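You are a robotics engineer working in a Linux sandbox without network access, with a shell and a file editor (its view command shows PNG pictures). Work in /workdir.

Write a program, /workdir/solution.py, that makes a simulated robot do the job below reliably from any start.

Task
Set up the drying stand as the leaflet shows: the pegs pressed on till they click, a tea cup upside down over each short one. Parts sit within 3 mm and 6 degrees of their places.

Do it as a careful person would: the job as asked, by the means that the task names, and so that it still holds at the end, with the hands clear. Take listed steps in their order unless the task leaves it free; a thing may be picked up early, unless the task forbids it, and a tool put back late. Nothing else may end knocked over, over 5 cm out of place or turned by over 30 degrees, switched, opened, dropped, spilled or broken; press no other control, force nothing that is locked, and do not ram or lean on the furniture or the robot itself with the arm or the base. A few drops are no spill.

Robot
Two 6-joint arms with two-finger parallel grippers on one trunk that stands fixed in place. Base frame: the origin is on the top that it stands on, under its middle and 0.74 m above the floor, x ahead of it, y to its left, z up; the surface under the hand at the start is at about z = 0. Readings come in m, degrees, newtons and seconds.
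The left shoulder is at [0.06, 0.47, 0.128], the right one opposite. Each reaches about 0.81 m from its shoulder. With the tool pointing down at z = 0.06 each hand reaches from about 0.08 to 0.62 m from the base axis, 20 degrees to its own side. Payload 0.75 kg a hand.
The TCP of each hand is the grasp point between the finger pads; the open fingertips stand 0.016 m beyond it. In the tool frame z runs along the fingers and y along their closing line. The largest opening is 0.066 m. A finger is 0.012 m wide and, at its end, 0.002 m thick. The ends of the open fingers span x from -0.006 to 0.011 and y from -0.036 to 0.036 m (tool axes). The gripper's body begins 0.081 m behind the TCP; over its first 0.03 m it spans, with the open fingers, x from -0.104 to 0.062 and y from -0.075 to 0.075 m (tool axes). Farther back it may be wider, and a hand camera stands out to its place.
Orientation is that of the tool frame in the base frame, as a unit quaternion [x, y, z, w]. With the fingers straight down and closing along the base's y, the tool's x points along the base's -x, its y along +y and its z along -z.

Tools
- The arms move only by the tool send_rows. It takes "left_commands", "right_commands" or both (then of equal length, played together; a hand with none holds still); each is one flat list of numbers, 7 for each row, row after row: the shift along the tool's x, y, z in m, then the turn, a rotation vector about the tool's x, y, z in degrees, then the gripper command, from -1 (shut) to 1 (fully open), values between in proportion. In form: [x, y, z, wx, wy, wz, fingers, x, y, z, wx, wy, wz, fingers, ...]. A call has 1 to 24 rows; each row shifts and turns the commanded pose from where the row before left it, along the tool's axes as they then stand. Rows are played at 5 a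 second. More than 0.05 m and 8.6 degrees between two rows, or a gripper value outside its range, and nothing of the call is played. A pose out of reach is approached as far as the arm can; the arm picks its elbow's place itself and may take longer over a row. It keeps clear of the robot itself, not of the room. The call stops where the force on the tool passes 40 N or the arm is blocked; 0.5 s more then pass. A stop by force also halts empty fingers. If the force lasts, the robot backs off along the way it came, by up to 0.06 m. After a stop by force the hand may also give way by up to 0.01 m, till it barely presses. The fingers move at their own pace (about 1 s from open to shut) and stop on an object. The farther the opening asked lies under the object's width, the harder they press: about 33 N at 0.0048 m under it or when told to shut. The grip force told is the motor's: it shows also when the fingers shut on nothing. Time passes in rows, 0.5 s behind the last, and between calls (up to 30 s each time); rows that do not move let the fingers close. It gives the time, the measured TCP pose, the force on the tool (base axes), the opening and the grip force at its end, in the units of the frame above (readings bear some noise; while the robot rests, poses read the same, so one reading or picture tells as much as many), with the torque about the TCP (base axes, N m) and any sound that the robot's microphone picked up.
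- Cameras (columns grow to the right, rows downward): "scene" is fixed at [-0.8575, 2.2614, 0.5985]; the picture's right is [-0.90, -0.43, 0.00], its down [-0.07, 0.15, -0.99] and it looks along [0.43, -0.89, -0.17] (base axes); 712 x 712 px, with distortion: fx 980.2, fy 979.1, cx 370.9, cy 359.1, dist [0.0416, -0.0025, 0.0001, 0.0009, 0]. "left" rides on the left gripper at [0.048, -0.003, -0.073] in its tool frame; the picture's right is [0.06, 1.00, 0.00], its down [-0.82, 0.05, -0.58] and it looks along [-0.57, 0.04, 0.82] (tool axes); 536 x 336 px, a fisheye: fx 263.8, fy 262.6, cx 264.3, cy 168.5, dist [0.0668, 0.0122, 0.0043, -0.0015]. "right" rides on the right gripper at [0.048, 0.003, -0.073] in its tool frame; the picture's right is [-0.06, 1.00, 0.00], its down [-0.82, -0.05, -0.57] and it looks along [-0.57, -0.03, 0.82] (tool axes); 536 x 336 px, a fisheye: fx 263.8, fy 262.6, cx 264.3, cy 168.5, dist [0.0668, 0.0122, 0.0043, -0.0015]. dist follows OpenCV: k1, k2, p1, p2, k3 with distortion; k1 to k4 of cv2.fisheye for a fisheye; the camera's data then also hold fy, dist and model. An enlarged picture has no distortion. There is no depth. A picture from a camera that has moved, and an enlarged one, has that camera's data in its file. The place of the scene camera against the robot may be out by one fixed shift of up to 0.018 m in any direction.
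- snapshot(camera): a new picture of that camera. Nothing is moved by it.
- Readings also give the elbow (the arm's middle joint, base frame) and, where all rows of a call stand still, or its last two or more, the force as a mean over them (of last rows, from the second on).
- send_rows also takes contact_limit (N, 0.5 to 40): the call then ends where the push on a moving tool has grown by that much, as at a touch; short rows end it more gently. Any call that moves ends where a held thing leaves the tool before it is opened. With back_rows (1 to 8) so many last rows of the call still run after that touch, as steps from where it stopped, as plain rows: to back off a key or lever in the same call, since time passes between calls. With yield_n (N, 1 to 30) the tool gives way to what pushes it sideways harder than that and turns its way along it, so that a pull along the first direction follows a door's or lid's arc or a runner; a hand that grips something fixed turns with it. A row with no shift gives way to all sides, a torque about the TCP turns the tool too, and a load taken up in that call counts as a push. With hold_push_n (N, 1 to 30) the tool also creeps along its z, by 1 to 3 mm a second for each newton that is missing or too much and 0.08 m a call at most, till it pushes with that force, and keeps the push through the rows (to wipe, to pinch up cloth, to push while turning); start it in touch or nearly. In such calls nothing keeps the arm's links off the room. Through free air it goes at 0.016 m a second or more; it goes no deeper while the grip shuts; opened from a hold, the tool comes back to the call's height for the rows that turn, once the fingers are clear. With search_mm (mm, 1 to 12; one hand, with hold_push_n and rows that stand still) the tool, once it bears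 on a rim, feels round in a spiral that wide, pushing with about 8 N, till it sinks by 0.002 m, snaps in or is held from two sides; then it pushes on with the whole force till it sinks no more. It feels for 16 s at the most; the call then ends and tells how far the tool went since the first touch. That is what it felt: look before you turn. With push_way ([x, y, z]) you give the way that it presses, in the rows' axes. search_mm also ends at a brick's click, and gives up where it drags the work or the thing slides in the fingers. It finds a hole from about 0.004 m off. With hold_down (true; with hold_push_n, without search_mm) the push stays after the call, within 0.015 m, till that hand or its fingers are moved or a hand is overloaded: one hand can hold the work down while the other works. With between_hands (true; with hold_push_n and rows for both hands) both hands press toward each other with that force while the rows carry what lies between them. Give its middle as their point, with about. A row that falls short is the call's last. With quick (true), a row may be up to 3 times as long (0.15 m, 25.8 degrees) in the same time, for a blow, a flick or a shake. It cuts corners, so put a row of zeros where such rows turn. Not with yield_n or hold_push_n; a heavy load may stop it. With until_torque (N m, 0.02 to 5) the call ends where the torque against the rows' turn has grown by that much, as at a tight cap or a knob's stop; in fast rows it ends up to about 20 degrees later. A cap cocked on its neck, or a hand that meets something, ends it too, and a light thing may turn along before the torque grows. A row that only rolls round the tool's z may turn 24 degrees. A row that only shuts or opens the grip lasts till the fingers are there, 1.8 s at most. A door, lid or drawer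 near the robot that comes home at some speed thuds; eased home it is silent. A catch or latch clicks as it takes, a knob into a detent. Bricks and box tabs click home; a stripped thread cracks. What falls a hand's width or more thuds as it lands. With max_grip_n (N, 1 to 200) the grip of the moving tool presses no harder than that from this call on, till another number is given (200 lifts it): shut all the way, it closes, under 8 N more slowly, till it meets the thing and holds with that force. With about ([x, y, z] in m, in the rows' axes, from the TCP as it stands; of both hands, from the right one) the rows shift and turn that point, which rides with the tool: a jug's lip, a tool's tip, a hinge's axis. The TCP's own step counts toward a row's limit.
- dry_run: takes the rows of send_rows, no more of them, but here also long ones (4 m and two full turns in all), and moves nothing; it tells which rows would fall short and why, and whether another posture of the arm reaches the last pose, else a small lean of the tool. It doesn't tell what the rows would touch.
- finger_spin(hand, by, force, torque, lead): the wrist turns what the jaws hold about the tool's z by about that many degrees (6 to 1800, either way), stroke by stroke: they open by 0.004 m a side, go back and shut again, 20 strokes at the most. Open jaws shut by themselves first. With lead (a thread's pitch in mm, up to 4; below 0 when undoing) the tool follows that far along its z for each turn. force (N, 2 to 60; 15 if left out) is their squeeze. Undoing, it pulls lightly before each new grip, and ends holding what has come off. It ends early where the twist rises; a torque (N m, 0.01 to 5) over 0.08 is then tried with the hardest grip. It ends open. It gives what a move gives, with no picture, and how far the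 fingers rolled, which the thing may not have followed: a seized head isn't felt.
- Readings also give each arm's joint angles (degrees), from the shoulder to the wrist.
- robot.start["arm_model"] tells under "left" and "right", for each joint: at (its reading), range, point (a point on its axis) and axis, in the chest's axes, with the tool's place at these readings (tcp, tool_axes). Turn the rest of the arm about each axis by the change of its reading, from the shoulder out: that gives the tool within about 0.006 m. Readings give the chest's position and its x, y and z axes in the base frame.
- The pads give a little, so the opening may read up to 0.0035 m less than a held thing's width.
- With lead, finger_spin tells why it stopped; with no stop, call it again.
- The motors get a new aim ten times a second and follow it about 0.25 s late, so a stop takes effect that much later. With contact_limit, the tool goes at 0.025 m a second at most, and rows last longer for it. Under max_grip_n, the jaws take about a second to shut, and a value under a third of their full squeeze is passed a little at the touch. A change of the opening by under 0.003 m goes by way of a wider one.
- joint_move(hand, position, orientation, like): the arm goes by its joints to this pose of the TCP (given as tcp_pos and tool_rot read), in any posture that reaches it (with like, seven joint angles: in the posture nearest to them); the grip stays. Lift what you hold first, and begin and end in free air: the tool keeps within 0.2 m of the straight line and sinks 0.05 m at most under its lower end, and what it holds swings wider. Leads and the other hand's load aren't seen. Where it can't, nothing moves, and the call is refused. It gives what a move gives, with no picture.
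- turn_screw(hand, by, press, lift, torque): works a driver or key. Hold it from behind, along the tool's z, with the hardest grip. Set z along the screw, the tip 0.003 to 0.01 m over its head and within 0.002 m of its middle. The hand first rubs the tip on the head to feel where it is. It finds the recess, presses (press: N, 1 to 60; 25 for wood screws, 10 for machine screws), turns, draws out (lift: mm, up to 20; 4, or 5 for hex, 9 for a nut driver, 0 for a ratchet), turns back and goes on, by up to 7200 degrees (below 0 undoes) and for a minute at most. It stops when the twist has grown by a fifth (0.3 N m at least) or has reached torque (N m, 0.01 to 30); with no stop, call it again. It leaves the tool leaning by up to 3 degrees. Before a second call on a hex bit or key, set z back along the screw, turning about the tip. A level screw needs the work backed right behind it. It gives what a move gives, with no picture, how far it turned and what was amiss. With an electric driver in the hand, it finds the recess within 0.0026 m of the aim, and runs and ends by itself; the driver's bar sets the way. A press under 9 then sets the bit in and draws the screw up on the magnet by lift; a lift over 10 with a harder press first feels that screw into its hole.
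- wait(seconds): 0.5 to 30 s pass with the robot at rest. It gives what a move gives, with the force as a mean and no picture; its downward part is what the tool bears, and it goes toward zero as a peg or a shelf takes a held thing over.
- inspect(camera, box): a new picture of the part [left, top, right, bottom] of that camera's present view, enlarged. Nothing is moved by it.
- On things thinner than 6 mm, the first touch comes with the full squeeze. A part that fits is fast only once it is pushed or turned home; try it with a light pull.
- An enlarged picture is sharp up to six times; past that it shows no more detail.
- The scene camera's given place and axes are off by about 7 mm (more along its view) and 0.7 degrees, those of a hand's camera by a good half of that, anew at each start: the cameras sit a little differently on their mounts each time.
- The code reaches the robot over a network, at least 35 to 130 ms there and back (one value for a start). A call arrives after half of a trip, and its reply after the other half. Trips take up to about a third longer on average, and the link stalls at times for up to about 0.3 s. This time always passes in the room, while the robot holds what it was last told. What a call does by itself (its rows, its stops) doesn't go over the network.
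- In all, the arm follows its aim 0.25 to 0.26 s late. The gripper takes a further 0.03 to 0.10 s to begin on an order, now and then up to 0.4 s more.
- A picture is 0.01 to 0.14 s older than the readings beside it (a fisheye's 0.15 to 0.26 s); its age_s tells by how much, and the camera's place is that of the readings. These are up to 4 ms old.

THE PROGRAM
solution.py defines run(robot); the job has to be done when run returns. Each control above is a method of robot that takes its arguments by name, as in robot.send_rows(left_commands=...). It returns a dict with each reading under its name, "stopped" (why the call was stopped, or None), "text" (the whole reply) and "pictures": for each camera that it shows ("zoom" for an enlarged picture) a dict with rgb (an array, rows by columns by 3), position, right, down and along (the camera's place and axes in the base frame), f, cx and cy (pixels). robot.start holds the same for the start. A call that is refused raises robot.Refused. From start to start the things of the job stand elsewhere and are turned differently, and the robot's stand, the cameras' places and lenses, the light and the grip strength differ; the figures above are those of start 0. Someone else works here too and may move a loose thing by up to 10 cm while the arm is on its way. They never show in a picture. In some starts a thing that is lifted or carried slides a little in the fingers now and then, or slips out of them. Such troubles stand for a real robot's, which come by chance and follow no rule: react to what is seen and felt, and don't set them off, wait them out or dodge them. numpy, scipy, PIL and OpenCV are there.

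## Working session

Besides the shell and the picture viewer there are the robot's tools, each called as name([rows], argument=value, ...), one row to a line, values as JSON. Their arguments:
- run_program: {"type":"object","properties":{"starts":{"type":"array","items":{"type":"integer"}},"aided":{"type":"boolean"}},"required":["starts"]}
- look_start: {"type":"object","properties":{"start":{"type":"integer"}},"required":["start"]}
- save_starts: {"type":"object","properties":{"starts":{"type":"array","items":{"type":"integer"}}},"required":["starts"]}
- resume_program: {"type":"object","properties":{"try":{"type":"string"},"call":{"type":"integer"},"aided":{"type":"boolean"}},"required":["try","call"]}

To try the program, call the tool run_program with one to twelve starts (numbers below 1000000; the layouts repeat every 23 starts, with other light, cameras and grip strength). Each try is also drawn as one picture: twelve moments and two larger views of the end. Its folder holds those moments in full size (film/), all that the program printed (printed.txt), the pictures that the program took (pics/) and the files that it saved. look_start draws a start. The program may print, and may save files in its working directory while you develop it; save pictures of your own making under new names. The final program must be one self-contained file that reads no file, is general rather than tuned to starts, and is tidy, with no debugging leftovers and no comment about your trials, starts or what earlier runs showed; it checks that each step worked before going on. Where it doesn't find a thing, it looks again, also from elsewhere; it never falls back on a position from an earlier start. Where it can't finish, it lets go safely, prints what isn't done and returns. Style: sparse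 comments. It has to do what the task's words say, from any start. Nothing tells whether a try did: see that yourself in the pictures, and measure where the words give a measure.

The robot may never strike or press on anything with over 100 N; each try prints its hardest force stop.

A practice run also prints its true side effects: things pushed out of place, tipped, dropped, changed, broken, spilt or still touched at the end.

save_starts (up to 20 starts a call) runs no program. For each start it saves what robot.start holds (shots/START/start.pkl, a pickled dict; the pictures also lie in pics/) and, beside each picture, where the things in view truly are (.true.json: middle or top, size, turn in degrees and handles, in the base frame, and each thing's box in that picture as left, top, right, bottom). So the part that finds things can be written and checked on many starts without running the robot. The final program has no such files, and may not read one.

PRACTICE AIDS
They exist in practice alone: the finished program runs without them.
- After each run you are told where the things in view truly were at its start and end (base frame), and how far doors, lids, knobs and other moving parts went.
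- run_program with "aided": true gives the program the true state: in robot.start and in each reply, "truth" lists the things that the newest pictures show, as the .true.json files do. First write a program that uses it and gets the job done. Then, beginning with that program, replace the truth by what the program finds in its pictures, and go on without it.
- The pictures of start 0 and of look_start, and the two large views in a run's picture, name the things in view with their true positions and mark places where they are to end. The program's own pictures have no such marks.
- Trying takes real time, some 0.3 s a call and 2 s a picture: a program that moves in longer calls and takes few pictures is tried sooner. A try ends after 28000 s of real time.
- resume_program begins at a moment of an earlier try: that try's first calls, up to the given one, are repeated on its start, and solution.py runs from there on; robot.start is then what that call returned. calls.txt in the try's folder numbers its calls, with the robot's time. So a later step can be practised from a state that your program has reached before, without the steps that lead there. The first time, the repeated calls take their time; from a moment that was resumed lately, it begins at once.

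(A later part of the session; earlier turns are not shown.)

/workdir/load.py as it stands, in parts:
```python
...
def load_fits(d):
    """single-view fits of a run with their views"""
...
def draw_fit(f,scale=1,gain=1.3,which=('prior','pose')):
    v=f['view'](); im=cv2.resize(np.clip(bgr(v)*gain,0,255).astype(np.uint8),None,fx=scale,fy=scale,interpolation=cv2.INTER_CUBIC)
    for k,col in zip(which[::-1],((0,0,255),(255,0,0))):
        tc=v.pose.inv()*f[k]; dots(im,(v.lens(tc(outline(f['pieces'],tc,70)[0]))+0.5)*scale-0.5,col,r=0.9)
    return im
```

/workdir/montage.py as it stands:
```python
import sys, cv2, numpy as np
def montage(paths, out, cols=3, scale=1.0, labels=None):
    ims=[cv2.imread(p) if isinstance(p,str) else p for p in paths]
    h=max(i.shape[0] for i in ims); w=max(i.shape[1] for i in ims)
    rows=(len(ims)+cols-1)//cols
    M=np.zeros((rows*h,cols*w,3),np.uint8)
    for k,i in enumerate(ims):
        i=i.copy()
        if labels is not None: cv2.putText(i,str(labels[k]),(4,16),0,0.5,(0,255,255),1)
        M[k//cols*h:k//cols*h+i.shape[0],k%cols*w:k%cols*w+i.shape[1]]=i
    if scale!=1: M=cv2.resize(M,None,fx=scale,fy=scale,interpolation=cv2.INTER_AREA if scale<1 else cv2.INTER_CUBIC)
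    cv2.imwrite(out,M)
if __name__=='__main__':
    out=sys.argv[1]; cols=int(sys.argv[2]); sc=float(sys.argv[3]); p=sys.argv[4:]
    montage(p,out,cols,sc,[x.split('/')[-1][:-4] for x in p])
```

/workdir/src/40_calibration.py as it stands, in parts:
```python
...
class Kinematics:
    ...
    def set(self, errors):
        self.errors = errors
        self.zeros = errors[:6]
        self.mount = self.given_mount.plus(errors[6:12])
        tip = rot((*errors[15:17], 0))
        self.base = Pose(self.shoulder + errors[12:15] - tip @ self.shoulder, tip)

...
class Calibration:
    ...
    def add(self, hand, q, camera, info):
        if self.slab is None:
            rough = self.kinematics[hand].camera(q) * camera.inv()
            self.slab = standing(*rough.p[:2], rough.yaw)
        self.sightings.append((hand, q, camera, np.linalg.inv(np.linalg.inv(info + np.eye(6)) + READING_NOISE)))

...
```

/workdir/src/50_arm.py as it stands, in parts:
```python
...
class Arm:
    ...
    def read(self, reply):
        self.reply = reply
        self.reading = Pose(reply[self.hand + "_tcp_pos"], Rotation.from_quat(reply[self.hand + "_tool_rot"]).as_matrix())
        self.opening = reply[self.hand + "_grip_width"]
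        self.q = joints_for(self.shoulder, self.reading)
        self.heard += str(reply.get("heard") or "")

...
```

```bash
cd /workdir; for s in 54 57; do echo "=== $s"; grep -n "PLAN divider" runs/014_start$s/trace.txt; awk '/PLAN divider/{f=1} f' runs/014_start$s/trace.txt | head -150 | cut -c1-170; done
```

```text
=== 54
319: PLAN divider right cost 2.0 lean -28 turn 0 [0.115 0.108 0.006] tilt 0 -> 0 [ 0.347 -0.117  0.023] 604.1
 PLAN divider right cost 2.0 lean -28 turn 0 [0.115 0.108 0.006] tilt 0 -> 0 [ 0.347 -0.117  0.023] 604.1
  travel right [ 0.6  0.6 -5.6 -0.6  0.4  0.2] 614.6
 refit divider None 1 [-0.1 -0.2 -0.  -0.   0.   0.4] 1.00 197
   align [ 2.1  0.3 -2.3 -0.2  0.3  0. ] -3.0 N 
   align [-1.3 -0.8 -5.6 -0.9  0.4 -0. ] -4.4 N 
   align [ 0.4  0.4 -7.1 -0.7  0.1 -0.2] -5.7 N 
 fingers 0.000 -> 0.0023
  travel right [-1.6  0.1  0.1  0.1 -0.4 -0.2] 625.8
 inhand [ -3.3   0.6  17.1   0.  -20.8  -0.8] [(40/51 43/54 49/55 42/59 47/59 46/52 52/63 50/54)] 0.0017
 slab marks 50 of 18 [-0.3 -0.2  0.1  0.  -0.   0.1]
  slab error [0.2 0.1] None
   align [ 0.2  0.6  7.4  0.5 -1.1 -0.1] -18.7 N 
   lower [ 0.2  0.6 14.4  0.5 -1.1 -0.1] -18.7 N 
   lower [ 0.2  0.   4.8 -0.1  0.1 -0.4] 0.9 N 
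   lower [ 0.2  0.  -1.1 -0.3  0.4 -0.3] 0.3 N 
   lower [ 6.2 13.1 44.1  4.2 -2.  -1.1] 22.9 N 
MISSED divider [ 6.2 13.1 44.1  4.2 -2.  -1.1] 
  travel right [ 1.3 -1.3 -5.7 -1.   0.   0.1] 636.7
 inhand [ 0.3 -0.2  0.1  0.   0.5  0.5] [(37/63 42/62 39/61 41/61 30/73 38/61 32/72 41/68)] 0.0018
 slab marks 60 of 14 [ 0.1 -0.4  0.   0.1 -0.  -0. ]
  slab error [-0.3 -0.1] None
   align [-0.7 -0.9  0.7  0.1 -0.3  0.2] -4.3 N 
   align [-0.9 -0.8  0.4  0.  -0.2  0.1] -4.2 N 
   align [ 0.2  0.   0.   0.1 -0.5 -0.2] -4.4 N 
   lower [ 0.2  0.   7.   0.1 -0.5 -0.2] -4.4 N 
   lower [ 0.1 -0.2  0.6 -0.5 -0.1 -0.4] -2.5 N 
   lower [ 5.7 11.8 43.   3.7 -1.9 -0.6] 24.5 N 
MISSED divider [ 5.7 11.8 43.   3.7 -1.9 -0.6] 
  travel right [ 0.2 -0.9 -7.9 -0.8  0.   0.2] 648.0
 inhand [ 0.7 -0.1  0.1  0.   0.5  0.5] [(40/63 41/64 41/64 41/61 30/72 40/62 26/68 42/71)] 0.0019
 slab marks 62 of 12 [-0.3 -0.5  0.   0.1 -0.  -0. ]
  slab error [0.2 0.1] None
   align [-0.6 -1.2  2.3 -0.  -0.5  0.5] -3.5 N 
   align [ 0.1  0.3  1.5 -0.1 -0.3 -0.3] -4.8 N 
   lower [ 0.1  0.3  8.5 -0.1 -0.3 -0.3] -4.8 N 
   lower [-0.6 -0.6  1.2 -0.6  0.3 -0.4] -3.0 N 
   lower [-0.8  1.3 -1.5 -0.2  0.4 -0.4] -4.7 N 
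   lower [ 5.8 11.2 42.8  3.7 -1.9 -0.9] 25.7 N 
MISSED divider [ 5.8 11.2 42.8  3.7 -1.9 -0.9] 
  travel right [ 1.1 -0.7 -6.9 -0.8  0.1  0.3] 659.5
 inhand [ 0.2 -0.2  0.   0.1  0.1  0.5] [(39/61 38/61 38/63 40/62 30/72 37/61 33/72 39/63)] 0.0017
 slab marks 63 of 14 [-0.3 -0.6 -0.1  0.1 -0.1  0. ]
  slab error [0.  0.3] None
   align [ 0.3 -1.3  2.5 -0.1 -0.5  0.1] -5.3 N 
   align [-1.1 -0.8  1.3 -0.2 -0.5  0.2] -5.6 N 
   align [-0.1  0.   0.9 -0.3 -0.7 -0. ] -6.2 N 
   lower [-0.1  0.   7.9 -0.3 -0.7 -0. ] -6.2 N 
   lower [ 0.2  0.8  3.1 -0.3 -0.2 -0.3] -2.6 N 
   lower [ 0.6  1.7 -1.2 -0.2 -0.3 -0.6] -1.9 N 
   lower [ 6.3 10.9 42.2  3.8 -2.1 -0.8] 27.4 N 
MISSED divider [ 6.3 10.9 42.2  3.8 -2.1 -0.8] 
  travel right [ 1.7 -1.8 -8.4 -1.   0.3 -0.1] 672.0
 inhand [ 0.8  0.  -0.   0.1 -0.3  0.1] [(38/63 39/63 38/64 40/64 31/72 33/56 27/68 32/55)] 0.0019
 slab marks 65 of 11 [ 0.1 -0.5 -0.1  0.1 -0.   0. ]
  slab error [-0.2 -0. ] None
   align [ 0.2 -2.   0.1 -0.3 -0.4  0.1] -7.8 N 
   align [-0.4 -0.3 -1.3 -0.4 -0.4  0.1] -9.9 N 
   lower [-0.4 -0.3  5.7 -0.4 -0.4  0.1] -9.9 N 
   lower [-1.7 -0.1 -2.  -0.5  0.5 -0.3] -5.1 N 
 GIVE UP 679.2 [ 0.349 -0.128  0.148] 0.0018 time_s: 679.2 left_tcp_pos: [0.3008, 0.4433, 0.3148] left_tool_rot: [-0.037, 0.999, -0.032, 0.017] left_contact_force: [0.3, 
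  travel right [-2.2 -0.7 -5.5 -0.3  0.3  0.4] 686.0
   lower [ 0.8  0.1 10.5 -0.1  0.  -0.3] 0.2 N 
   lower [ 0.8  0.8  8.1 -0.   0.7 -0.5] 5.7 N 
   lower [ 0.7  1.5  7.9  0.1  0.9 -0.6] 10.4 N 
 fingers 0.025 -> 0.0248
Looking again: the right arm was stopped: stopped in row 8 (right hand): the force on the tool passed its limit at 40 N (the readings are from after the stop); the comman
  travel right [ 0.6 -0.   0.8  0.2 -0.3  0.2] 700.6
  travel right [-0.5 -0.2 -0.1  0.   0.3  0.2] 704.9
  travel right [-0.2  0.5  0.1 -0.1 -0.3  0.1] 711.5
  travel right [ 0.4 -0.7 -0.3 -0.  -0.  -0.2] 715.6
  travel right [-0.9  0.2 -0.  -0.  -0.1 -0.3] 720.6
  travel right [-1.   1.1 -0.5  0.1  0.1  0.2] 726.0
  travel right [ 0.5 -0.9 -0.   0.4 -0.1 -0.2] 729.9
  travel right [0.1 0.5 0.  0.1 0.3 0.4] 734.3
  travel right [-0.2 -0.3 -0.1 -0.1  0.2  0.1] 737.3
  travel right [ 0.2 -0.8  1.2  0.3 -0.5 -0.1] 741.6
  travel right [-0.5  0.1  0.8  0.4 -0.   0.2] 745.4
  travel right [-0.5 -0.4  0.2 -0.1 -0.3  0.3] 749.6
  travel right [ 0.8  0.   0.1 -0.1  0.1  0. ] 761.1
  travel right [ 1.6  0.  -0.1  0.1 -0.1 -0. ] 765.8
  travel right [-1.6 -0.5  0.7 -0.   0.  -0. ] 770.9
  travel left [ 0.1 -0.5  0.2 -0.1  0.2 -0.3] 774.6
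  travel left [-1.2 -0.5  0.8 -0.   0.4  0.1] 777.4
  travel left [-1.1 -0.5  1.8 -0.4 -0.1 -0. ] 781.6
  travel left [-0.  -0.7  0.3 -0.2 -0.1 -0. ] 785.2
  travel left [ 0.5 -0.7 -1.2 -0.1  0.3 -0.1] 789.7
  travel left [-0.3  0.4 -0.2  0.1 -0.1  0.1] 793.1
  travel left [-0.3 -0.5 -1.4 -0.1  0.2 -0.1] 797.3
  travel left [-1.2 -0.2  2.  -0.4  0.2  0.4] 801.4
  travel left [ 0.4  1.   1.2  0.  -0.1  0. ] 806.4
  travel left [ 0.9  0.7 -1.6  0.3 -0.1 -0.1] 810.0
  travel left [-0.  -0.1 -1.4 -0.1  0.2  0.3] 815.1
 slab marks 38 of 0 [ 0.  0.  0.  0. -0.  0.]
  slab error [ 0.2 -0.1] None
 slab marks 57 of 0 [ 0.1 -0.6  0.1 -0.   0.  -0. ]
  slab error [-0.1  0.6] None
 slab marks 71 of 0 [-0.2  0.6  0.6  0.1  0.  -0.1]
  slab error [ 0.2 -0.9] None
 slab marks 24 of 1 [-0.6  0.3  0.1  0.   0.1 -0.1]
  slab error [ 0. -0.] None
 slab marks 16 of 0 [ 0.   0.8  0.   0.   0.  -0. ]
  slab error [-0. -0.] None
 slab marks 41 of 23 [-0.8 -0.4  0.1  0.  -0.   0. ]
  slab error [0.7 0.1] None
 slab marks 41 of 8 [ 0.  -0.2 -0.2  0.   0.  -0. ]
  slab error [0.1 0.3] None
 slab marks 61 of 12 [ 0.3 -0.9  0.1  0.2  0.   0. ]
  slab error [-0.3  0.1] None
 slab marks 44 of 12 [ 0.3 -0.  -0.3  0.1  0.   0. ]
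  slab error [-0.2 -0.3] None
 slab marks 0 of 0 [0. 0. 0. 0. 0. 0.]
  slab error [0. 0.] None
 slab marks 12 of 0 [-0.4 -0.   0.3  0.   0.   0.1]
  slab error [ 0. -0.] None
 slab marks 0 of 0 [0. 0. 0. 0. 0. 0.]
  slab error [0. 0.] None
 slab marks 0 of 0 [0. 0. 0. 0. 0. 0.]
  slab error [0. 0.] None
 slab marks 30 of 0 [-0.8  0.  -0.1 -0.1 -0.   0.1]
  slab error [1.2 0.5] None
 slab marks 0 of 0 [0. 0. 0. 0. 0. 0.]
  slab error [ 0. -0.] None
 slab marks 26 of 0 [-0.1 -0.5 -0.   0.   0.  -0. ]
  slab error [0. 0.] None
 slab marks 28 of 3 [ 0.5 -0.8 -0.  -0.  -0.   0. ]
  slab error [-0.  0.] None
 slab marks 44 of 5 [ 0.5 -0.6 -0.1  0.   0.  -0. ]
  slab error [-0.4  0.6] None
 slab marks 49 of 3 [-0.2  0.   0.  -0.   0.  -0. ]
  slab error [0.2 0.1] None
 slab marks 49 of 0 [-0.2  0.1  0.1 -0.   0.   0.1]
  slab error [-0.2  0. ] None
 slab marks 10 of 0 [-0.2  0.1  0.   0.   0.  -0. ]
  slab error [ 0. -0.] None
 slab marks 80 of 29 [-0.3 -0.1  0.2 -0.  -0.   0.1]
  slab error [0.2 0.1] None
 slab marks 0 of 0 [0. 0. 0. 0. 0. 0.]
  slab error [ 0. -0.] None
 slab marks 62 of 0 [-0.3  0.6  0.   0.   0.   0.1]
  slab error [-0.3 -0.7] None
 refit cup 1 7 [-0.2  0.3 -0.4  0.1  0.   1. ] 0.82 765
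 refit cup 2 7 [ 0.4  0.1 -0.1  0.  -0.1 -4.3] 0.77 619
 refit cup 0 7 [-0.  -0.2 -0.4  0.  -0.  -8.3] 0.90 567
 refit cup 3 7 [ 0.4 -0.1 -0.5  0.1 -0.1  0.5] 0.84 745
 refit tall peg None 5 [ 0.  -0.4 -0.1  0.  -0.   0.9] 0.98 663
 refit hoop 3 7 [-1.1  0.9 -0.5  0.1 -0.3  2.5] 0.52 777
 refit hoop 2 7 [-1.2  0.4 -0.7  0.  -0.2  0.5] 0.48 708
 refit hoop 1 7 [-1.2  0.2 -0.8  0.1 -0.4  0.1] 0.64 756
 refit hoop 0 7 [-0.5  0.5 -0.8  0.1 -0.5 -0.1] 0.67 785
 refit divider None 5 [0. 0. 0. 0. 0. 0.] 0.00 613
=== 57
456: PLAN divider right cost 4.2 lean 35 turn 0 [0.25  0.139 0.006] tilt 0 -> 0 [ 0.349 -0.254  0.023] 770.1
 PLAN divider right cost 4.2 lean 35 turn 0 [0.25  0.139 0.006] tilt 0 -> 0 [ 0.349 -0.254  0.023] 770.1
  travel right [-2.6 -0.5  0.   0.3 -0.2 -0.4] 778.5
 refit divider None 1 [-3.6 -1.9 -0.  -0.  -0.  -1.1] 0.99 113
   align [-3.3  1.9  2.5  0.3  0.3  0.3] 0.1 N 
   align [-0.2  0.9  2.1  0.3  0.1  0.1] 0.4 N 
 fingers 0.000 -> 0.0021
  travel right [-0.3 -0.4 -0.8  0.4  0.1  0.6] 790.6
 inhand [-3.5  0.2  3.2  0.9 -8.   0.1] [(46/60 49/66 49/65 54/67 59/76 43/60 54/81 40/61)] 0.0021
 slab marks 32 of 3 [-0.1 -0.2  0.1  0.  -0.   0.1]
  slab error [0.2 0.1] None
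   align [ 1.2  1.   7.5  0.8 -1.1 -0. ] -1.0 N 
   align [ 1.   0.6  6.8  0.6 -1.   0.1] -2.4 N 
   lower [ 1.   0.6 13.8  0.6 -1.   0.1] -2.4 N 
   lower [-0.6  1.   8.   0.5  0.1  0.1] 7.1 N 
MISSED divider [-0.6  1.  63.   0.5  0.1  0.1] 
  travel right [ 0.5  0.5  3.   0.4 -0.2  0.3] 798.1
 inhand [ 6.2 -0.4 10.3  0.3 -7.5  0.3] [(55/77 64/85 60/87 61/85 63/86 49/66 70/103 49/75)] 0.0021
 slab marks 34 of 5 [-0.3 -0.3  0.1  0.   0.   0.1]
  slab error [0.4 0.2] None
   align [ 1.7  1.1  6.8  0.5 -1.1 -0. ] -2.0 N 
   align [ 1.1  0.4  6.7  0.4 -0.9 -0.2] -2.4 N 
   lower [ 1.1  0.4 13.7  0.4 -0.9 -0.2] -2.4 N 
   lower [ 0.6 -0.4  5.1 -0.3  0.2 -0.1] 0.9 N 
   lower [ 0.8 -0.3  0.6 -0.5  0.7 -0. ] 0.8 N 
 GIVE UP 806.0 [ 0.35  -0.237  0.153] 0.0022 time_s: 806.0 left_tcp_pos: [0.3036, 0.4455, 0.3131] left_tool_rot: [-0.008, 0.999, -0.036, 0.02] left_contact_force: [0.8, 0
  travel right [ -2.3  -9.8 -10.6  -0.2  -0.1   0.1] 814.5
   lower [-2.7 -7.9  8.5 -0.3  0.1  0.1] 6.2 N 
   lower [ -3.3 -11.3 -26.1  -2.5   0.6   0.2] 4.3 N 
 fingers 0.025 -> 0.0251
Looking again: the right arm was stopped: stopped in row 8 (right hand): the force on the tool passed its limit at 40 N (the readings are from after the stop); the comman
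  travel right [ 0.9  1.  -0.6  0.1  0.6  0.1] 828.0
  travel right [ 0.9  0.4 -1.   0.   0.3  0. ] 832.2
  travel right [ 0.4  0.4 -2.3 -0.2  0.3  0.2] 838.9
  travel right [ 0.6  0.2 -1.7 -0.2  0.3 -0. ] 842.7
  travel right [ 0.  -0.9  1.   0.1  0.1  0.1] 847.9
  travel right [-0.8  0.2 -0.6 -0.4  0.3  0.4] 853.3
  travel right [ 0.6 -0.5  0.7  0.1 -0.2  0.1] 857.1
  travel right [-0.1  0.5  0.1 -0.4  0.   0.1] 861.5
  travel right [-0.2 -1.3 -0.1  0.1 -0.  -0.1] 864.5
  travel right [ 0.  -0.9  0.6  0.2 -0.1 -0.1] 868.9
  travel right [ 0.2  0.9 -0.6 -0.   0.2 -0.3] 872.7
  travel right [-2.2  1.  -1.2 -0.2  0.3 -0. ] 877.1
  travel right [ 0.2  0.  -0.8  0.1  0.1 -0.1] 882.1
  travel right [ 1.3 -0.  -1.5 -0.   0.1 -0.3] 886.7
  travel right [-0.6  0.  -0.5 -0.1  0.2  0.2] 891.6
  travel left [ 0.   0.6  0.6 -0.2  0.3 -0.3] 895.3
  travel left [ 0.1 -0.7  1.1 -0.1  0.3  0.4] 898.1
  travel left [-0.5  0.7  0.1 -0.5  0.3 -0. ] 902.3
  travel left [-1.2 -0.   1.3 -0.3  0.  -0.1] 905.6
  travel left [ 0.1  0.9 -0.8  0.2  0.   0.1] 910.0
  travel left [ 0.3 -0.4  0.2  0.2  0.   0. ] 913.5
  travel left [ 0.   0.5  0.1 -0.2  0.3  0.1] 917.6
  travel left [-0.6 -0.1  0.4 -0.4 -0.  -0.7] 921.9
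  travel left [ 0.8  0.9  0.5 -0.   0.2  0.2] 926.9
  travel left [ 0.8 -1.  -0.4 -0.1  0.1 -0.2] 930.3
  travel left [-0.1  0.2  0.2  0.1 -0.   0. ] 935.4
 slab marks 60 of 1 [ 0.2  0.  -0.  -0.  -0.   0.1]
  slab error [ 0.4 -0.1] None
 slab marks 46 of 0 [-0.2 -0.3  0.1  0.  -0.   0. ]
  slab error [0.2 0.1] None
 slab marks 98 of 27 [-0.3  0.3  0.7  0.  -0.1 -0.1]
  slab error [ 0.1 -0.4] None
 slab marks 41 of 16 [-0.2  0.   0.   0.   0.  -0.1]
  slab error [ 0.3 -0.4] None
 slab marks 0 of 0 [0. 0. 0. 0. 0. 0.]
  slab error [ 0. -0.] None
 slab marks 10 of 9 [ 0.   0.6  0.   0.  -0.  -0. ]
  slab error [ 0. -0.] None
 slab marks 56 of 26 [ 0.1  0.3 -0.  -0.  -0.  -0. ]
  slab error [-0.1 -0.1] None
 slab marks 21 of 13 [-0.3  0.7  0.  -0.  -0.   0. ]
  slab error [ 0. -0.] None
 slab marks 44 of 9 [ 0.7  0.5 -0.1 -0.  -0.   0. ]
  slab error [-0.7 -0.4] None
 slab marks 0 of 0 [0. 0. 0. 0. 0. 0.]
  slab error [0. 0.] None
 slab marks 64 of 2 [-0.   0.6  0.5 -0.   0.   0.1]
  slab error [ 0.2 -0.5] None
 slab marks 0 of 0 [0. 0. 0. 0. 0. 0.]
  slab error [0. 0.] None
 slab marks 0 of 0 [0. 0. 0. 0. 0. 0.]
  slab error [0. 0.] None
 slab marks 51 of 0 [ 0.1 -0.   0.1  0.1  0.  -0. ]
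  slab error [-0.2 -0.4] None
 slab marks 0 of 0 [0. 0. 0. 0. 0. 0.]
  slab error [ 0. -0.] None
 slab marks 0 of 0 [0. 0. 0. 0. 0. 0.]
  slab error [ 0. -0.] None
 slab marks 0 of 0 [0. 0. 0. 0. 0. 0.]
  slab error [ 0. -0.] None
 slab marks 0 of 1 [0. 0. 0. 0. 0. 0.]
  slab error [ 0. -0.] None
 slab marks 42 of 0 [-0.7 -0.   0.1 -0.   0.   0.1]
  slab error [0.1 0.1] None
 slab marks 63 of 0 [-0.2  0.3  0.   0.   0.   0.1]
  slab error [-0.5 -0.3] None
 slab marks 32 of 0 [ 0. -0.  0. -0.  0. -0.]
  slab error [0.  0.1] None
 slab marks 34 of 12 [-0.2  0.8  0.1 -0.   0.   0. ]
  slab error [ 0.2 -0.8] None
 slab marks 0 of 0 [0. 0. 0. 0. 0. 0.]
  slab error [ 0. -0.] None
 slab marks 63 of 0 [-0.4  0.5 -0.1  0.1 -0.   0.1]
  slab error [-0.6 -1.1] None
 refit cup 0 7 [-0.  -0.7 -0.1 -0.2 -0.   2.8] 0.88 771
 refit cup 2 7 [ 1.1 -0.5 -0.2 -0.1 -0.3  1.2] 0.76 611
 refit cup 3 5 [ 0.4 -1.4 -0.5 -0.1 -0.   2.4] 0.87 525
 refit cup 1 7 [ 0.   0.6 -0.   0.2 -0.1  0.7] 0.73 704
 refit tall peg None 5 [ 0.1  0.1 -0.1 -0.  -0.  24.1] 1.00 725
 refit hoop 0 7 [-0.6  0.5 -0.6 -0.1 -0.2  1.6] 0.61 592
 refit hoop 2 7 [-0.6 -1.8 -0.9 -0.2 -0.3 -0.4] 0.81 787
 refit hoop 1 7 [-0.3 -2.3 -1.1 -0.2 -0.4 -0.8] 0.78 723
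 refit hoop 3 7 [-0.5 -1.3 -1.2 -0.2 -0.1 -1.7] 0.65 843
 refit divider None 6 [-3.9  0.2  0.  -0.   0.   7.2] 0.07 839
 refit spoon holder 0 7 [ 0.5 -0.9 -0.   0.  -0.   0.3] 0.56 874
 SURVEY [('cup', 0, 0.43, -0.085), ('cup', 2, 0.44, -0.242), ('cup', 3, 0.445, -0.32), ('cup', 1, 0.432, -0.163), ('tall ', None, 0.309, -0.594), ('hoop', 0, 0.343, -0.18
Looking again: a divider has not been found
  travel right [ 0.2  0.4 -0.8  0.1  0.1  0. ] 952.6
  travel right [-0.3 -0.7 -0.5  0.1 -0.1  0. ] 956.8
  travel right [ 0.   0.8 -0.3 -0.2 -0.1  0.1] 963.4
  travel right [ 0.1 -0.5 -1.5 -0.2 -0.1 -0.2] 967.2
  travel right [ 0.8  0.1  0.3  0.1 -0.  -0.2] 972.2
  travel right [-0.2  0.4  0.1 -0.1 -0.1 -0.1] 977.6
  travel right [ 0.6  0.2  0.8 -0.  -0.1 -0.1] 981.4
  travel right [-0.4  1.3  0.8  0.2 -0.1  0.4] 985.8
  travel right [ 0.6  0.1  0.9  0.1  0.1 -0.3] 988.8
  travel right [-0.2 -1.4  0.4  0.   0.1 -0. ] 993.2
  travel right [-0.3  0.3  0.2  0.1  0.2 -0.2] 997.0
  travel right [-0.9  0.  -0.4 -0.2  0.1  0.1] 1001.2
  travel right [-0.6 -0.  -0.5 -0.1 -0.2  0. ] 1006.4
  travel right [ 1.1 -1.2  0.2  0.2 -0.2 -0.1] 1011.0
  travel right [-1.7 -0.6 -0.5 -0.1 -0.   0.1] 1016.1
  travel left [-1.2 -0.7  0.6  0.3 -0.1 -0.1] 1019.8
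  travel left [ 0.2 -0.1  0.2 -0.2  0.1  0. ] 1022.6
  travel left [-0.8  0.6  0.8 -0.3 -0.  -0.2] 1026.8
  travel left [-0.   0.4  1.9  0.1 -0.1  0.2] 1030.2
  travel left [-0.2  0.5  0.   0.   0.  -0.2] 1034.6
  travel left [ 0.1 -0.5  0.1  0.3 -0.   0.1] 1038.0
  travel left [ 0.8  1.2 -0.3  0.1 -0.   0.3] 1042.2
  travel left [-0.1 -0.1  0.3 -0.2 -0.  -0.2] 1046.4
  travel left [ 0.4  0.3  0.4 -0.1  0.   0. ] 1051.4
  travel left [ 1.2 -1.6 -0.4  0.2  0.2 -0.1] 1054.8
  travel left [ 0.4  0.7 -0.2 -0.2 -0.   0. ] 1059.9
 slab marks 65 of 6 [0.5 0.  0.  0.  0.  0.1]
  slab error [ 0.1 -0.2] None
 slab marks 45 of 3 [-0.1 -0.4  0.1  0.  -0.   0. ]
  slab error [0.1 0.1] None
 slab marks 88 of 22 [-0.2 -0.1  0.8  0.1 -0.  -0.1]
  slab error [-0.  -0.2] None
 slab marks 35 of 8 [ 0.1  0.5  0.1  0.   0.  -0. ]
```

```bash
cd /workdir; cat t34.py; cat t33.py; sed -n 1,80p load.py
```

```text
exec(open('load.py').read())
F,c=load_fits(sys.argv[1]); idx=list(map(int,sys.argv[2:]))
montage([draw_fit(F[i],1.2) for i in idx],'tmp/a.png',2,1,['%d %s'%(i,F[i]['tally']) for i in idx])
exec(open('load.py').read())
L=readlog(sys.argv[1]); t0,t1=map(float,sys.argv[2:4])
for i,(n,kw,r) in enumerate(L):
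    if isinstance(r,str): print(i,n,'REFUSED',r); continue
    if t0<=r.get('time_s',-1)<=t1:
        h=kw.get('hand') or kw.get('camera') or ('left' if 'left_commands' in kw else 'right')
        print(i,n[:5],h[0],r['time_s'],len(kw.get(h+'_commands',[]))//7,np.round(np.array(r[h+'_tcp_pos'])*1e3,1),r[h+'_contact_force'],r[h+'_grip_width'],r.get('heard') or '',(r['stopped'] or '')[:70])
import glob, pickle, os, sys, time, json
for _f in sorted(glob.glob('/workdir/src/*.py')): exec(compile(open(_f).read(),_f,'exec'))
from montage import montage
np.set_printoptions(precision=2,suppress=True,linewidth=170)
SH={'left':np.array([0.06,0.47,0.128]),'right':np.array([0.06,-0.47,0.128])}
def bgr(v): return np.clip(v.rgb[...,::-1],0,255).astype(np.uint8).copy()
def dots(im,uv,col=(0,0,255),r=0.8):
    for u in uv:
        if np.all(np.abs(u)<5000): cv2.circle(im,tuple(np.round(u*16).astype(int)),int(r*16),col,-1,cv2.LINE_AA,4)
    return im
MO={'left':Pose([0.04769,-0.00333,-0.07374],rot(np.radians([-28.039,-26.5,83.698]))),'right':Pose([0.04785,0.00287,-0.07302],rot(np.radians([-26.84,-28.573,90.281])))}
def readlog(path):
    out=[]
    with open(path if path.endswith('.pkl') else path+'/log.pkl','rb') as f:
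        while True:
            try: out.append(pickle.load(f))
            except (EOFError,pickle.UnpicklingError): return out
class Stub:
    def __init__(s,start): s.start=start
def survey_dir(st): return sorted(glob.glob(f'/workdir/runs/00[89]_start{st}')+glob.glob(f'/workdir/runs/010_start{st}'))[0]
def load_survey(st,cal=True):
    L=readlog(survey_dir(st)); arms={h:Arm(Stub(L[0][2]),h) for h in HANDS}; K={h:arms[h].kinematics for h in HANDS}
    pics=[(kw['camera'],r['pictures'][kw['camera']]) for n,kw,r in L if n=='snapshot']
    gains={h:white_balance([p for g,p in pics if g==h]) for h in HANDS}
    slab=None
    if cal:
        c=pickle.load(open(f'/workdir/tmp/cal{st}.pkl','rb')); slab=Pose(*c['slab'])
        for h in HANDS: K[h].set(c[h])
    views=[HandView(p,gains[h],h,K[h],K[h].joints_of(p),0.066) for h,p in pics]
    return arms,K,views,gains,slab,L
def load_found(st):
    KN={k.name:k for k in KINDS}
    return [(KN[n],Pose(p,R)) for n,p,R in pickle.load(open(f'/workdir/tmp/found{st}.pkl','rb'))]
def crop(v,im,p,half=0.07,size=200):
    u=v.project(p[None])[0]; r=half*v.focal[0]/norm(v.pose.p-p); s=size/2/r
    return cv2.warpAffine(im,np.array([[s,0,size/2-s*u[0]],[0,s,size/2-s*u[1]]]),(size,size),flags=cv2.INTER_CUBIC)
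def reading(r,h): return Pose(r[h+'_tcp_pos'],Rotation.from_quat(r[h+'_tool_rot']).as_matrix())
def moves_of(L):
    cmd={}; q={h:joints_for(SH[h],reading(L[0][2],h)) for h in HANDS}; out=[]
    for i,(n,kw,r) in enumerate(L):
        if isinstance(r,str): continue
        if n=='joint_move':
            h=kw['hand']; cmd[h]=Pose(kw['position'],Rotation.from_quat(kw['orientation']).as_matrix()); q[h]=joints_for(SH[h],reading(r,h))
        if n=='send_rows':
            h='left' if 'left_commands' in kw else 'right'; A=[joints_for(SH[h],cmd[h])]
            for row in np.reshape(kw[h+'_commands'],(-1,7)):
                cmd[h]=cmd[h]*Pose(row[:3],rot(row[3:6]*DEG)); A.append(joints_for(SH[h],cmd[h]))
            q1=joints_for(SH[h],reading(r,h))
            out.append(dict(i=i,h=h,A=np.array(A),q0=q[h],q1=q1,stop=r['stopped'],r=r)); q[h]=q1
            if r['stopped']: cmd[h]=reading(r,h)
    return out
def levers(q):
    t,P,_=chain(np.zeros(3),np.r_[0,q[1:]]); return P[2][0],P[3][0]-P[2][0],t.p[0]-P[3][0]
KN={k.name:k for k in KINDS}
def load_run(d):
    """records with their views"""
    st=int(d.split('start')[-1]); L=readlog(d); arms={h:Arm(Stub(L[0][2]),h) for h in HANDS}
    if os.path.exists(d+'/state.pkl'): c=pickle.load(open(d+'/state.pkl','rb')); gains=c['gains']
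    else: c=pickle.load(open(f'/workdir/tmp/cal{st}.pkl','rb')); gains=pickle.load(open(f'/workdir/tmp/gains{st}.pkl','rb'))
    for h in HANDS: arms[h].kinematics.set(c[h])
    pics=[(kw['camera'],r['pictures'][kw['camera']]) for n,kw,r in L if n=='snapshot']
    Q=np.array([arms[h].kinematics.joints_of(p) for h,p in pics]); out=[]
    for name,kind,pose,h,q,opening in readlog(d+'/rec.pkl'):
        i=np.abs(Q-q).sum(1).argmin(); out.append((name,KN[kind],Pose(*pose),HandView(pics[i][1],gains[h],h,arms[h].kinematics,q,opening)))
    return out,Pose(*c['slab'])
def overlay(v,kind,pose,gain=1.3):
    im=np.clip(bgr(v)*gain,0,255).astype(np.uint8); tc=v.pose.inv()*pose
    return dots(im,v.lens(tc(outline(kind.pieces,tc,60)[0])),r=0.7)
def load_fits(d):
    """single-view fits of a run with their views"""
    L=readlog(d); arms={h:Arm(Stub(L[0][2]),h) for h in HANDS}; c=pickle.load(open(d+'/state.pkl','rb'))
    for h in HANDS: arms[h].kinematics.set(c[h])
    pics=[(kw['camera'],r['pictures'][kw['camera']]) for n,kw,r in L if n=='snapshot']
    Q=np.array([arms[h].kinematics.joints_of(p) for h,p in pics]); out=[]
    for material,pieces,prior,pose,tally,h,q,opening in readlog(d+'/rec.pkl'):
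        i=np.abs(Q-q).sum(1).argmin()
        out.append(dict(material=material,pieces=pieces,prior=Pose(*prior),pose=Pose(*pose),tally=tally[0],pic=i,view=lambda i=i,h=h,q=q,o=opening:HandView(pics[i][1],c['gains'][h],h,arms[h].kinematics,q,o)))
    return out,c
def draw_fit(f,scale=1,gain=1.3,which=('prior','pose')):
    v=f['view'](); im=cv2.resize(np.clip(bgr(v)*gain,0,255).astype(np.uint8),None,fx=scale,fy=scale,interpolation=cv2.INTER_CUBIC)
```

```bash
cd /workdir; grep -h -A6 "PLAN divider" runs/01[2-4]_start*/trace.txt | grep -E "PLAN" | cut -c1-150; for d in runs/01[34]_start*; do echo $d $(awk '/PLAN divider/{f=1} /PLAN tall/{f=0} f' $d/trace.txt | grep -E "PLAN|inhand|entered|MISSED" | head -4| cut -c1-110); done
```

```text
 PLAN divider right cost 7.0 lean 35 turn 90 [0.228 0.172 0.006] tilt 0 -> 0 [ 0.356 -0.159  0.023] 733.7
 PLAN divider left cost 8.2 lean 45 turn 0 [0.219 0.219 0.006] tilt 0 -> 0 [ 0.352 -0.142  0.023] 633.2
 PLAN divider right cost 4.9 lean 35 turn 90 [0.18  0.164 0.006] tilt 0 -> 0 [ 0.308 -0.198  0.023] 565.0
 PLAN divider right cost 3.3 lean -15 turn 90 [0.242 0.082 0.006] tilt 0 -> 0 [ 0.315 -0.219  0.023] 751.2
 PLAN divider left cost 1.3 lean -28 turn 0 [0.139 0.126 0.006] tilt 0 -> 0 [ 0.335 -0.08   0.023] 564.9
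 PLAN divider right cost 3.3 lean 12 turn 90 [0.237 0.072 0.005] tilt 0 -> 0 [ 0.327 -0.15   0.023] 1658.5
 PLAN divider right cost 0.0 lean 0 turn 0 [0.205 0.02  0.006] tilt 0 -> 0 [ 0.338 -0.199  0.023] 1025.9
 PLAN divider right cost 5.6 lean 45 turn 0 [0.248 0.169 0.006] tilt 0 -> 0 [ 0.349 -0.165  0.023] 883.9
 PLAN divider right cost 5.6 lean 45 turn 0 [0.248 0.169 0.006] tilt 0 -> 0 [ 0.349 -0.166  0.023] 964.7
 PLAN divider right cost 0.3 lean 12 turn 0 [0.255 0.032 0.006] tilt 0 -> 0 [ 0.357 -0.226  0.023] 564.5
 PLAN divider right cost 2.0 lean -28 turn 0 [0.115 0.108 0.006] tilt 0 -> 0 [ 0.347 -0.117  0.023] 604.1
 PLAN divider right cost 1.3 lean -15 turn 0 [0.187 0.07  0.006] tilt 0 -> 0 [ 0.331 -0.154  0.023] 713.1
 PLAN divider right cost 2.0 lean 24 turn 0 [0.242 0.071 0.006] tilt 0 -> 0 [ 0.34  -0.166  0.023] 805.9
 PLAN divider right cost 4.2 lean 35 turn 0 [0.25  0.139 0.006] tilt 0 -> 0 [ 0.349 -0.254  0.023] 770.1
 PLAN divider left cost 4.4 lean 35 turn 0 [0.18  0.123 0.006] tilt 0 -> 0 [ 0.32  -0.13   0.023] 678.5
 PLAN divider left cost 2.6 lean -28 turn 0 [0.258 0.222 0.006] tilt 0 -> 0 [ 0.326 -0.113  0.023] 569.9
 PLAN divider right cost 0.3 lean 12 turn 0 [0.162 0.04  0.006] tilt 0 -> 0 [ 0.309 -0.184  0.023] 739.0
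runs/013_start25 PLAN divider right cost 7.0 lean 35 turn 90 [0.228 0.172 0.006] tilt 0 -> 0 [ 0.356 -0.159 0.023] 733.7 inhand [-0.7 0.1 -0. -0.1 -0.2 0.3] [59 96] 0.0345 inhand [-0.5 0.2 -0.3 0.3 -0.6 0.8] [60 97] 0.0345 entered [-1. -0.7 0.7 -0.6 0.3 0.1]
runs/013_start26 PLAN divider left cost 8.2 lean 45 turn 0 [0.219 0.219 0.006] tilt 0 -> 0 [ 0.352 -0.142 0.023] 633.2 inhand [ 0.1 0.7 -0. -1.3 -0.1 -0.8] [62 64] 0.002 inhand [ 0.3 0.7 0.3 -0.6 -1.9 -0.8] [72 73] 0.002 MISSED divider [-1.2 -1.8 60.6 -0.3 -0.2 -0.4]
runs/013_start27 PLAN divider right cost 4.9 lean 35 turn 90 [0.18 0.164 0.006] tilt 0 -> 0 [ 0.308 -0.198 0.023] 565.0 inhand [-0.2 0.2 0.3 -0. -0.7 0.2] [119 123] 0.0349 inhand [-0.6 0.2 1.4 0.1 -0.2 0.4] [121 123] 0.0349 entered [-1.3 -1.1 0.5 -0.3 0.5 0.2]
runs/013_start28 PLAN divider right cost 3.3 lean -15 turn 90 [0.242 0.082 0.006] tilt 0 -> 0 [ 0.315 -0.219 0.023] 751.2 inhand [ 0.5 0. 0. -0. -0. 0.2] [76 91] 0.0347 inhand [ 0.1 0. 0.7 -0.1 0.1 0.3] [76 92] 0.0347 entered [-0.4 -1.3 1. -0.3 0.3 0.2]
runs/013_start29 PLAN divider left cost 1.3 lean -28 turn 0 [0.139 0.126 0.006] tilt 0 -> 0 [ 0.335 -0.08 0.023] 564.9 inhand [-0.1 0.8 0.1 -0.1 -0.1 0.6] [51 52] 0.002 inhand [-0.5 0.9 1.4 0.1 -1.3 0.7] [51 52] 0.002 entered [-1.7 0.7 0.5 0.2 0.4 0. ]
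runs/013_start33 PLAN divider right cost 3.3 lean 12 turn 90 [0.237 0.072 0.005] tilt 0 -> 0 [ 0.327 -0.15 0.023] 1658.5 inhand [ 0.4 0.2 0.1 -0.2 -0.6 0. ] [101 103] 0.0349 inhand [ 0.3 0.3 0.2 -0.1 -0.5 0. ] [101 103] 0.0349 entered [-1.2 -0.9 0.5 -0.2 0.3 0. ]
runs/014_start46 PLAN divider right cost 0.0 lean 0 turn 0 [0.205 0.02 0.006] tilt 0 -> 0 [ 0.338 -0.199 0.023] 1025.9 inhand [-1. 0.3 -0.4 -0. 0.7 0.7] [(62/70)] 0.0019 entered [-0.5 -0.5 1.1 -0.5 0.2 0.1]
runs/014_start47 PLAN divider right cost 5.6 lean 45 turn 0 [0.248 0.169 0.006] tilt 0 -> 0 [ 0.349 -0.165 0.023] 883.9 PLAN divider right cost 5.6 lean 45 turn 0 [0.248 0.169 0.006] tilt 0 -> 0 [ 0.349 -0.166 0.023] 964.7 inhand [ 0. 0.3 0.2 0.2 -0.1 0.2] [(55/60)] 0.0019 entered [-1.4 0.7 0.7 0.1 0.9 -0.3]
runs/014_start53 PLAN divider right cost 0.3 lean 12 turn 0 [0.255 0.032 0.006] tilt 0 -> 0 [ 0.357 -0.226 0.023] 564.5 inhand [-0.8 0.5 0. 0.6 -0.1 0.7] [(56/82 57/84 58/83 63/85 48/71 58/89 58/91 48/88)] 0.0021 entered [-1.6 0.2 0.8 -0.1 0.7 0.2]
runs/014_start54 PLAN divider right cost 2.0 lean -28 turn 0 [0.115 0.108 0.006] tilt 0 -> 0 [ 0.347 -0.117 0.023] 604.1 inhand [ -3.3 0.6 17.1 0. -20.8 -0.8] [(40/51 43/54 49/55 42/59 47/59 46/52 52/63 50/54)] 0.0017 MISSED divider [ 6.2 13.1 44.1 4.2 -2. -1.1] inhand [ 0.3 -0.2 0.1 0. 0.5 0.5] [(37/63 42/62 39/61 41/61 30/73 38/61 32/72 41/68)] 0.0018
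runs/014_start55 PLAN divider right cost 1.3 lean -15 turn 0 [0.187 0.07 0.006] tilt 0 -> 0 [ 0.331 -0.154 0.023] 713.1 inhand [-0. -0.1 0.1 0.5 -0.1 0.1] [(50/51)] 0.0022 entered [ 0.2 -1.2 0.5 -0.4 0.2 -0.1]
runs/014_start56 PLAN divider right cost 2.0 lean 24 turn 0 [0.242 0.071 0.006] tilt 0 -> 0 [ 0.34 -0.166 0.023] 805.9 inhand [ 0.1 0.1 0.2 1.1 -0.1 0.7] [(62/87 67/93 63/92 63/89 67/95 61/80 70/102 54/79)] 0.002 entered [-1.1 -0.9 0.7 -0.1 0.4 -0.2]
runs/014_start57 PLAN divider right cost 4.2 lean 35 turn 0 [0.25 0.139 0.006] tilt 0 -> 0 [ 0.349 -0.254 0.023] 770.1 inhand [-3.5 0.2 3.2 0.9 -8. 0.1] [(46/60 49/66 49/65 54/67 59/76 43/60 54/81 40/61)] 0.0021 MISSED divider [-0.6 1. 63. 0.5 0.1 0.1] inhand [ 6.2 -0.4 10.3 0.3 -7.5 0.3] [(55/77 64/85 60/87 61/85 63/86 49/66 70/103 49/75)] 0.0021
runs/014_start58 PLAN divider left cost 4.4 lean 35 turn 0 [0.18 0.123 0.006] tilt 0 -> 0 [ 0.32 -0.13 0.023] 678.5 inhand [ 0.3 0.1 0.2 0. -0. -0.1] [(81/81)] 0.0023 entered [-1.9 0.7 -0.1 0.3 0.1 -0.2]
runs/014_start60
runs/014_start61 PLAN divider left cost 2.6 lean -28 turn 0 [0.258 0.222 0.006] tilt 0 -> 0 [ 0.326 -0.113 0.023] 569.9 inhand [ 0. 0.3 0.3 -0.2 0.1 0. ] [(48/51)] 0.0019 entered [-0.8 -0.3 0.3 0.3 0.3 0.2]
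runs/014_start62 PLAN divider right cost 0.3 lean 12 turn 0 [0.162 0.04 0.006] tilt 0 -> 0 [ 0.309 -0.184 0.023] 739.0 inhand [-0.1 -0. 0.3 -0.1 -0.7 -0.1] [(58/83 59/82 60/83 58/83 56/83 55/85 67/91 53/81)] 0.0021 entered [-0.7 -0.2 1. -0.3 0.3 -0.2]
runs/014_start63
```

```bash
cd /workdir; export OMP_NUM_THREADS=1 OPENBLAS_NUM_THREADS=1; sed -n 80,100p load.py; cat > t39.py <<'E'
exec(open('load.py').read())
ims=[];lab=[]
for d in sys.argv[1:]:
    F,c=load_fits('runs/'+d)
    seen=set(); k=0
    for i,f in enumerate(F):
        if f['material']=='glossy teal' and f['view']().opening<0.04 and f['pic'] not in seen and (f['view']().opening<0.005 or f['view']().opening>0.03):
            seen.add(f['pic']); k+=1
            if k>1: break
            ims.append(draw_fit(f,1.2)); lab.append('%s %d %s'%(d,i,f['tally']))
montage(ims,'tmp/a.png',2,1,lab)
E
python t39.py 014_start54 014_start57 014_start53 014_start56 014_start58 013_start27
```

```text
    v=f['view'](); im=cv2.resize(np.clip(bgr(v)*gain,0,255).astype(np.uint8),None,fx=scale,fy=scale,interpolation=cv2.INTER_CUBIC)
    for k,col in zip(which[::-1],((0,0,255),(255,0,0))):
        tc=v.pose.inv()*f[k]; dots(im,(v.lens(tc(outline(f['pieces'],tc,70)[0]))+0.5)*scale-0.5,col,r=0.9)
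    return im
```

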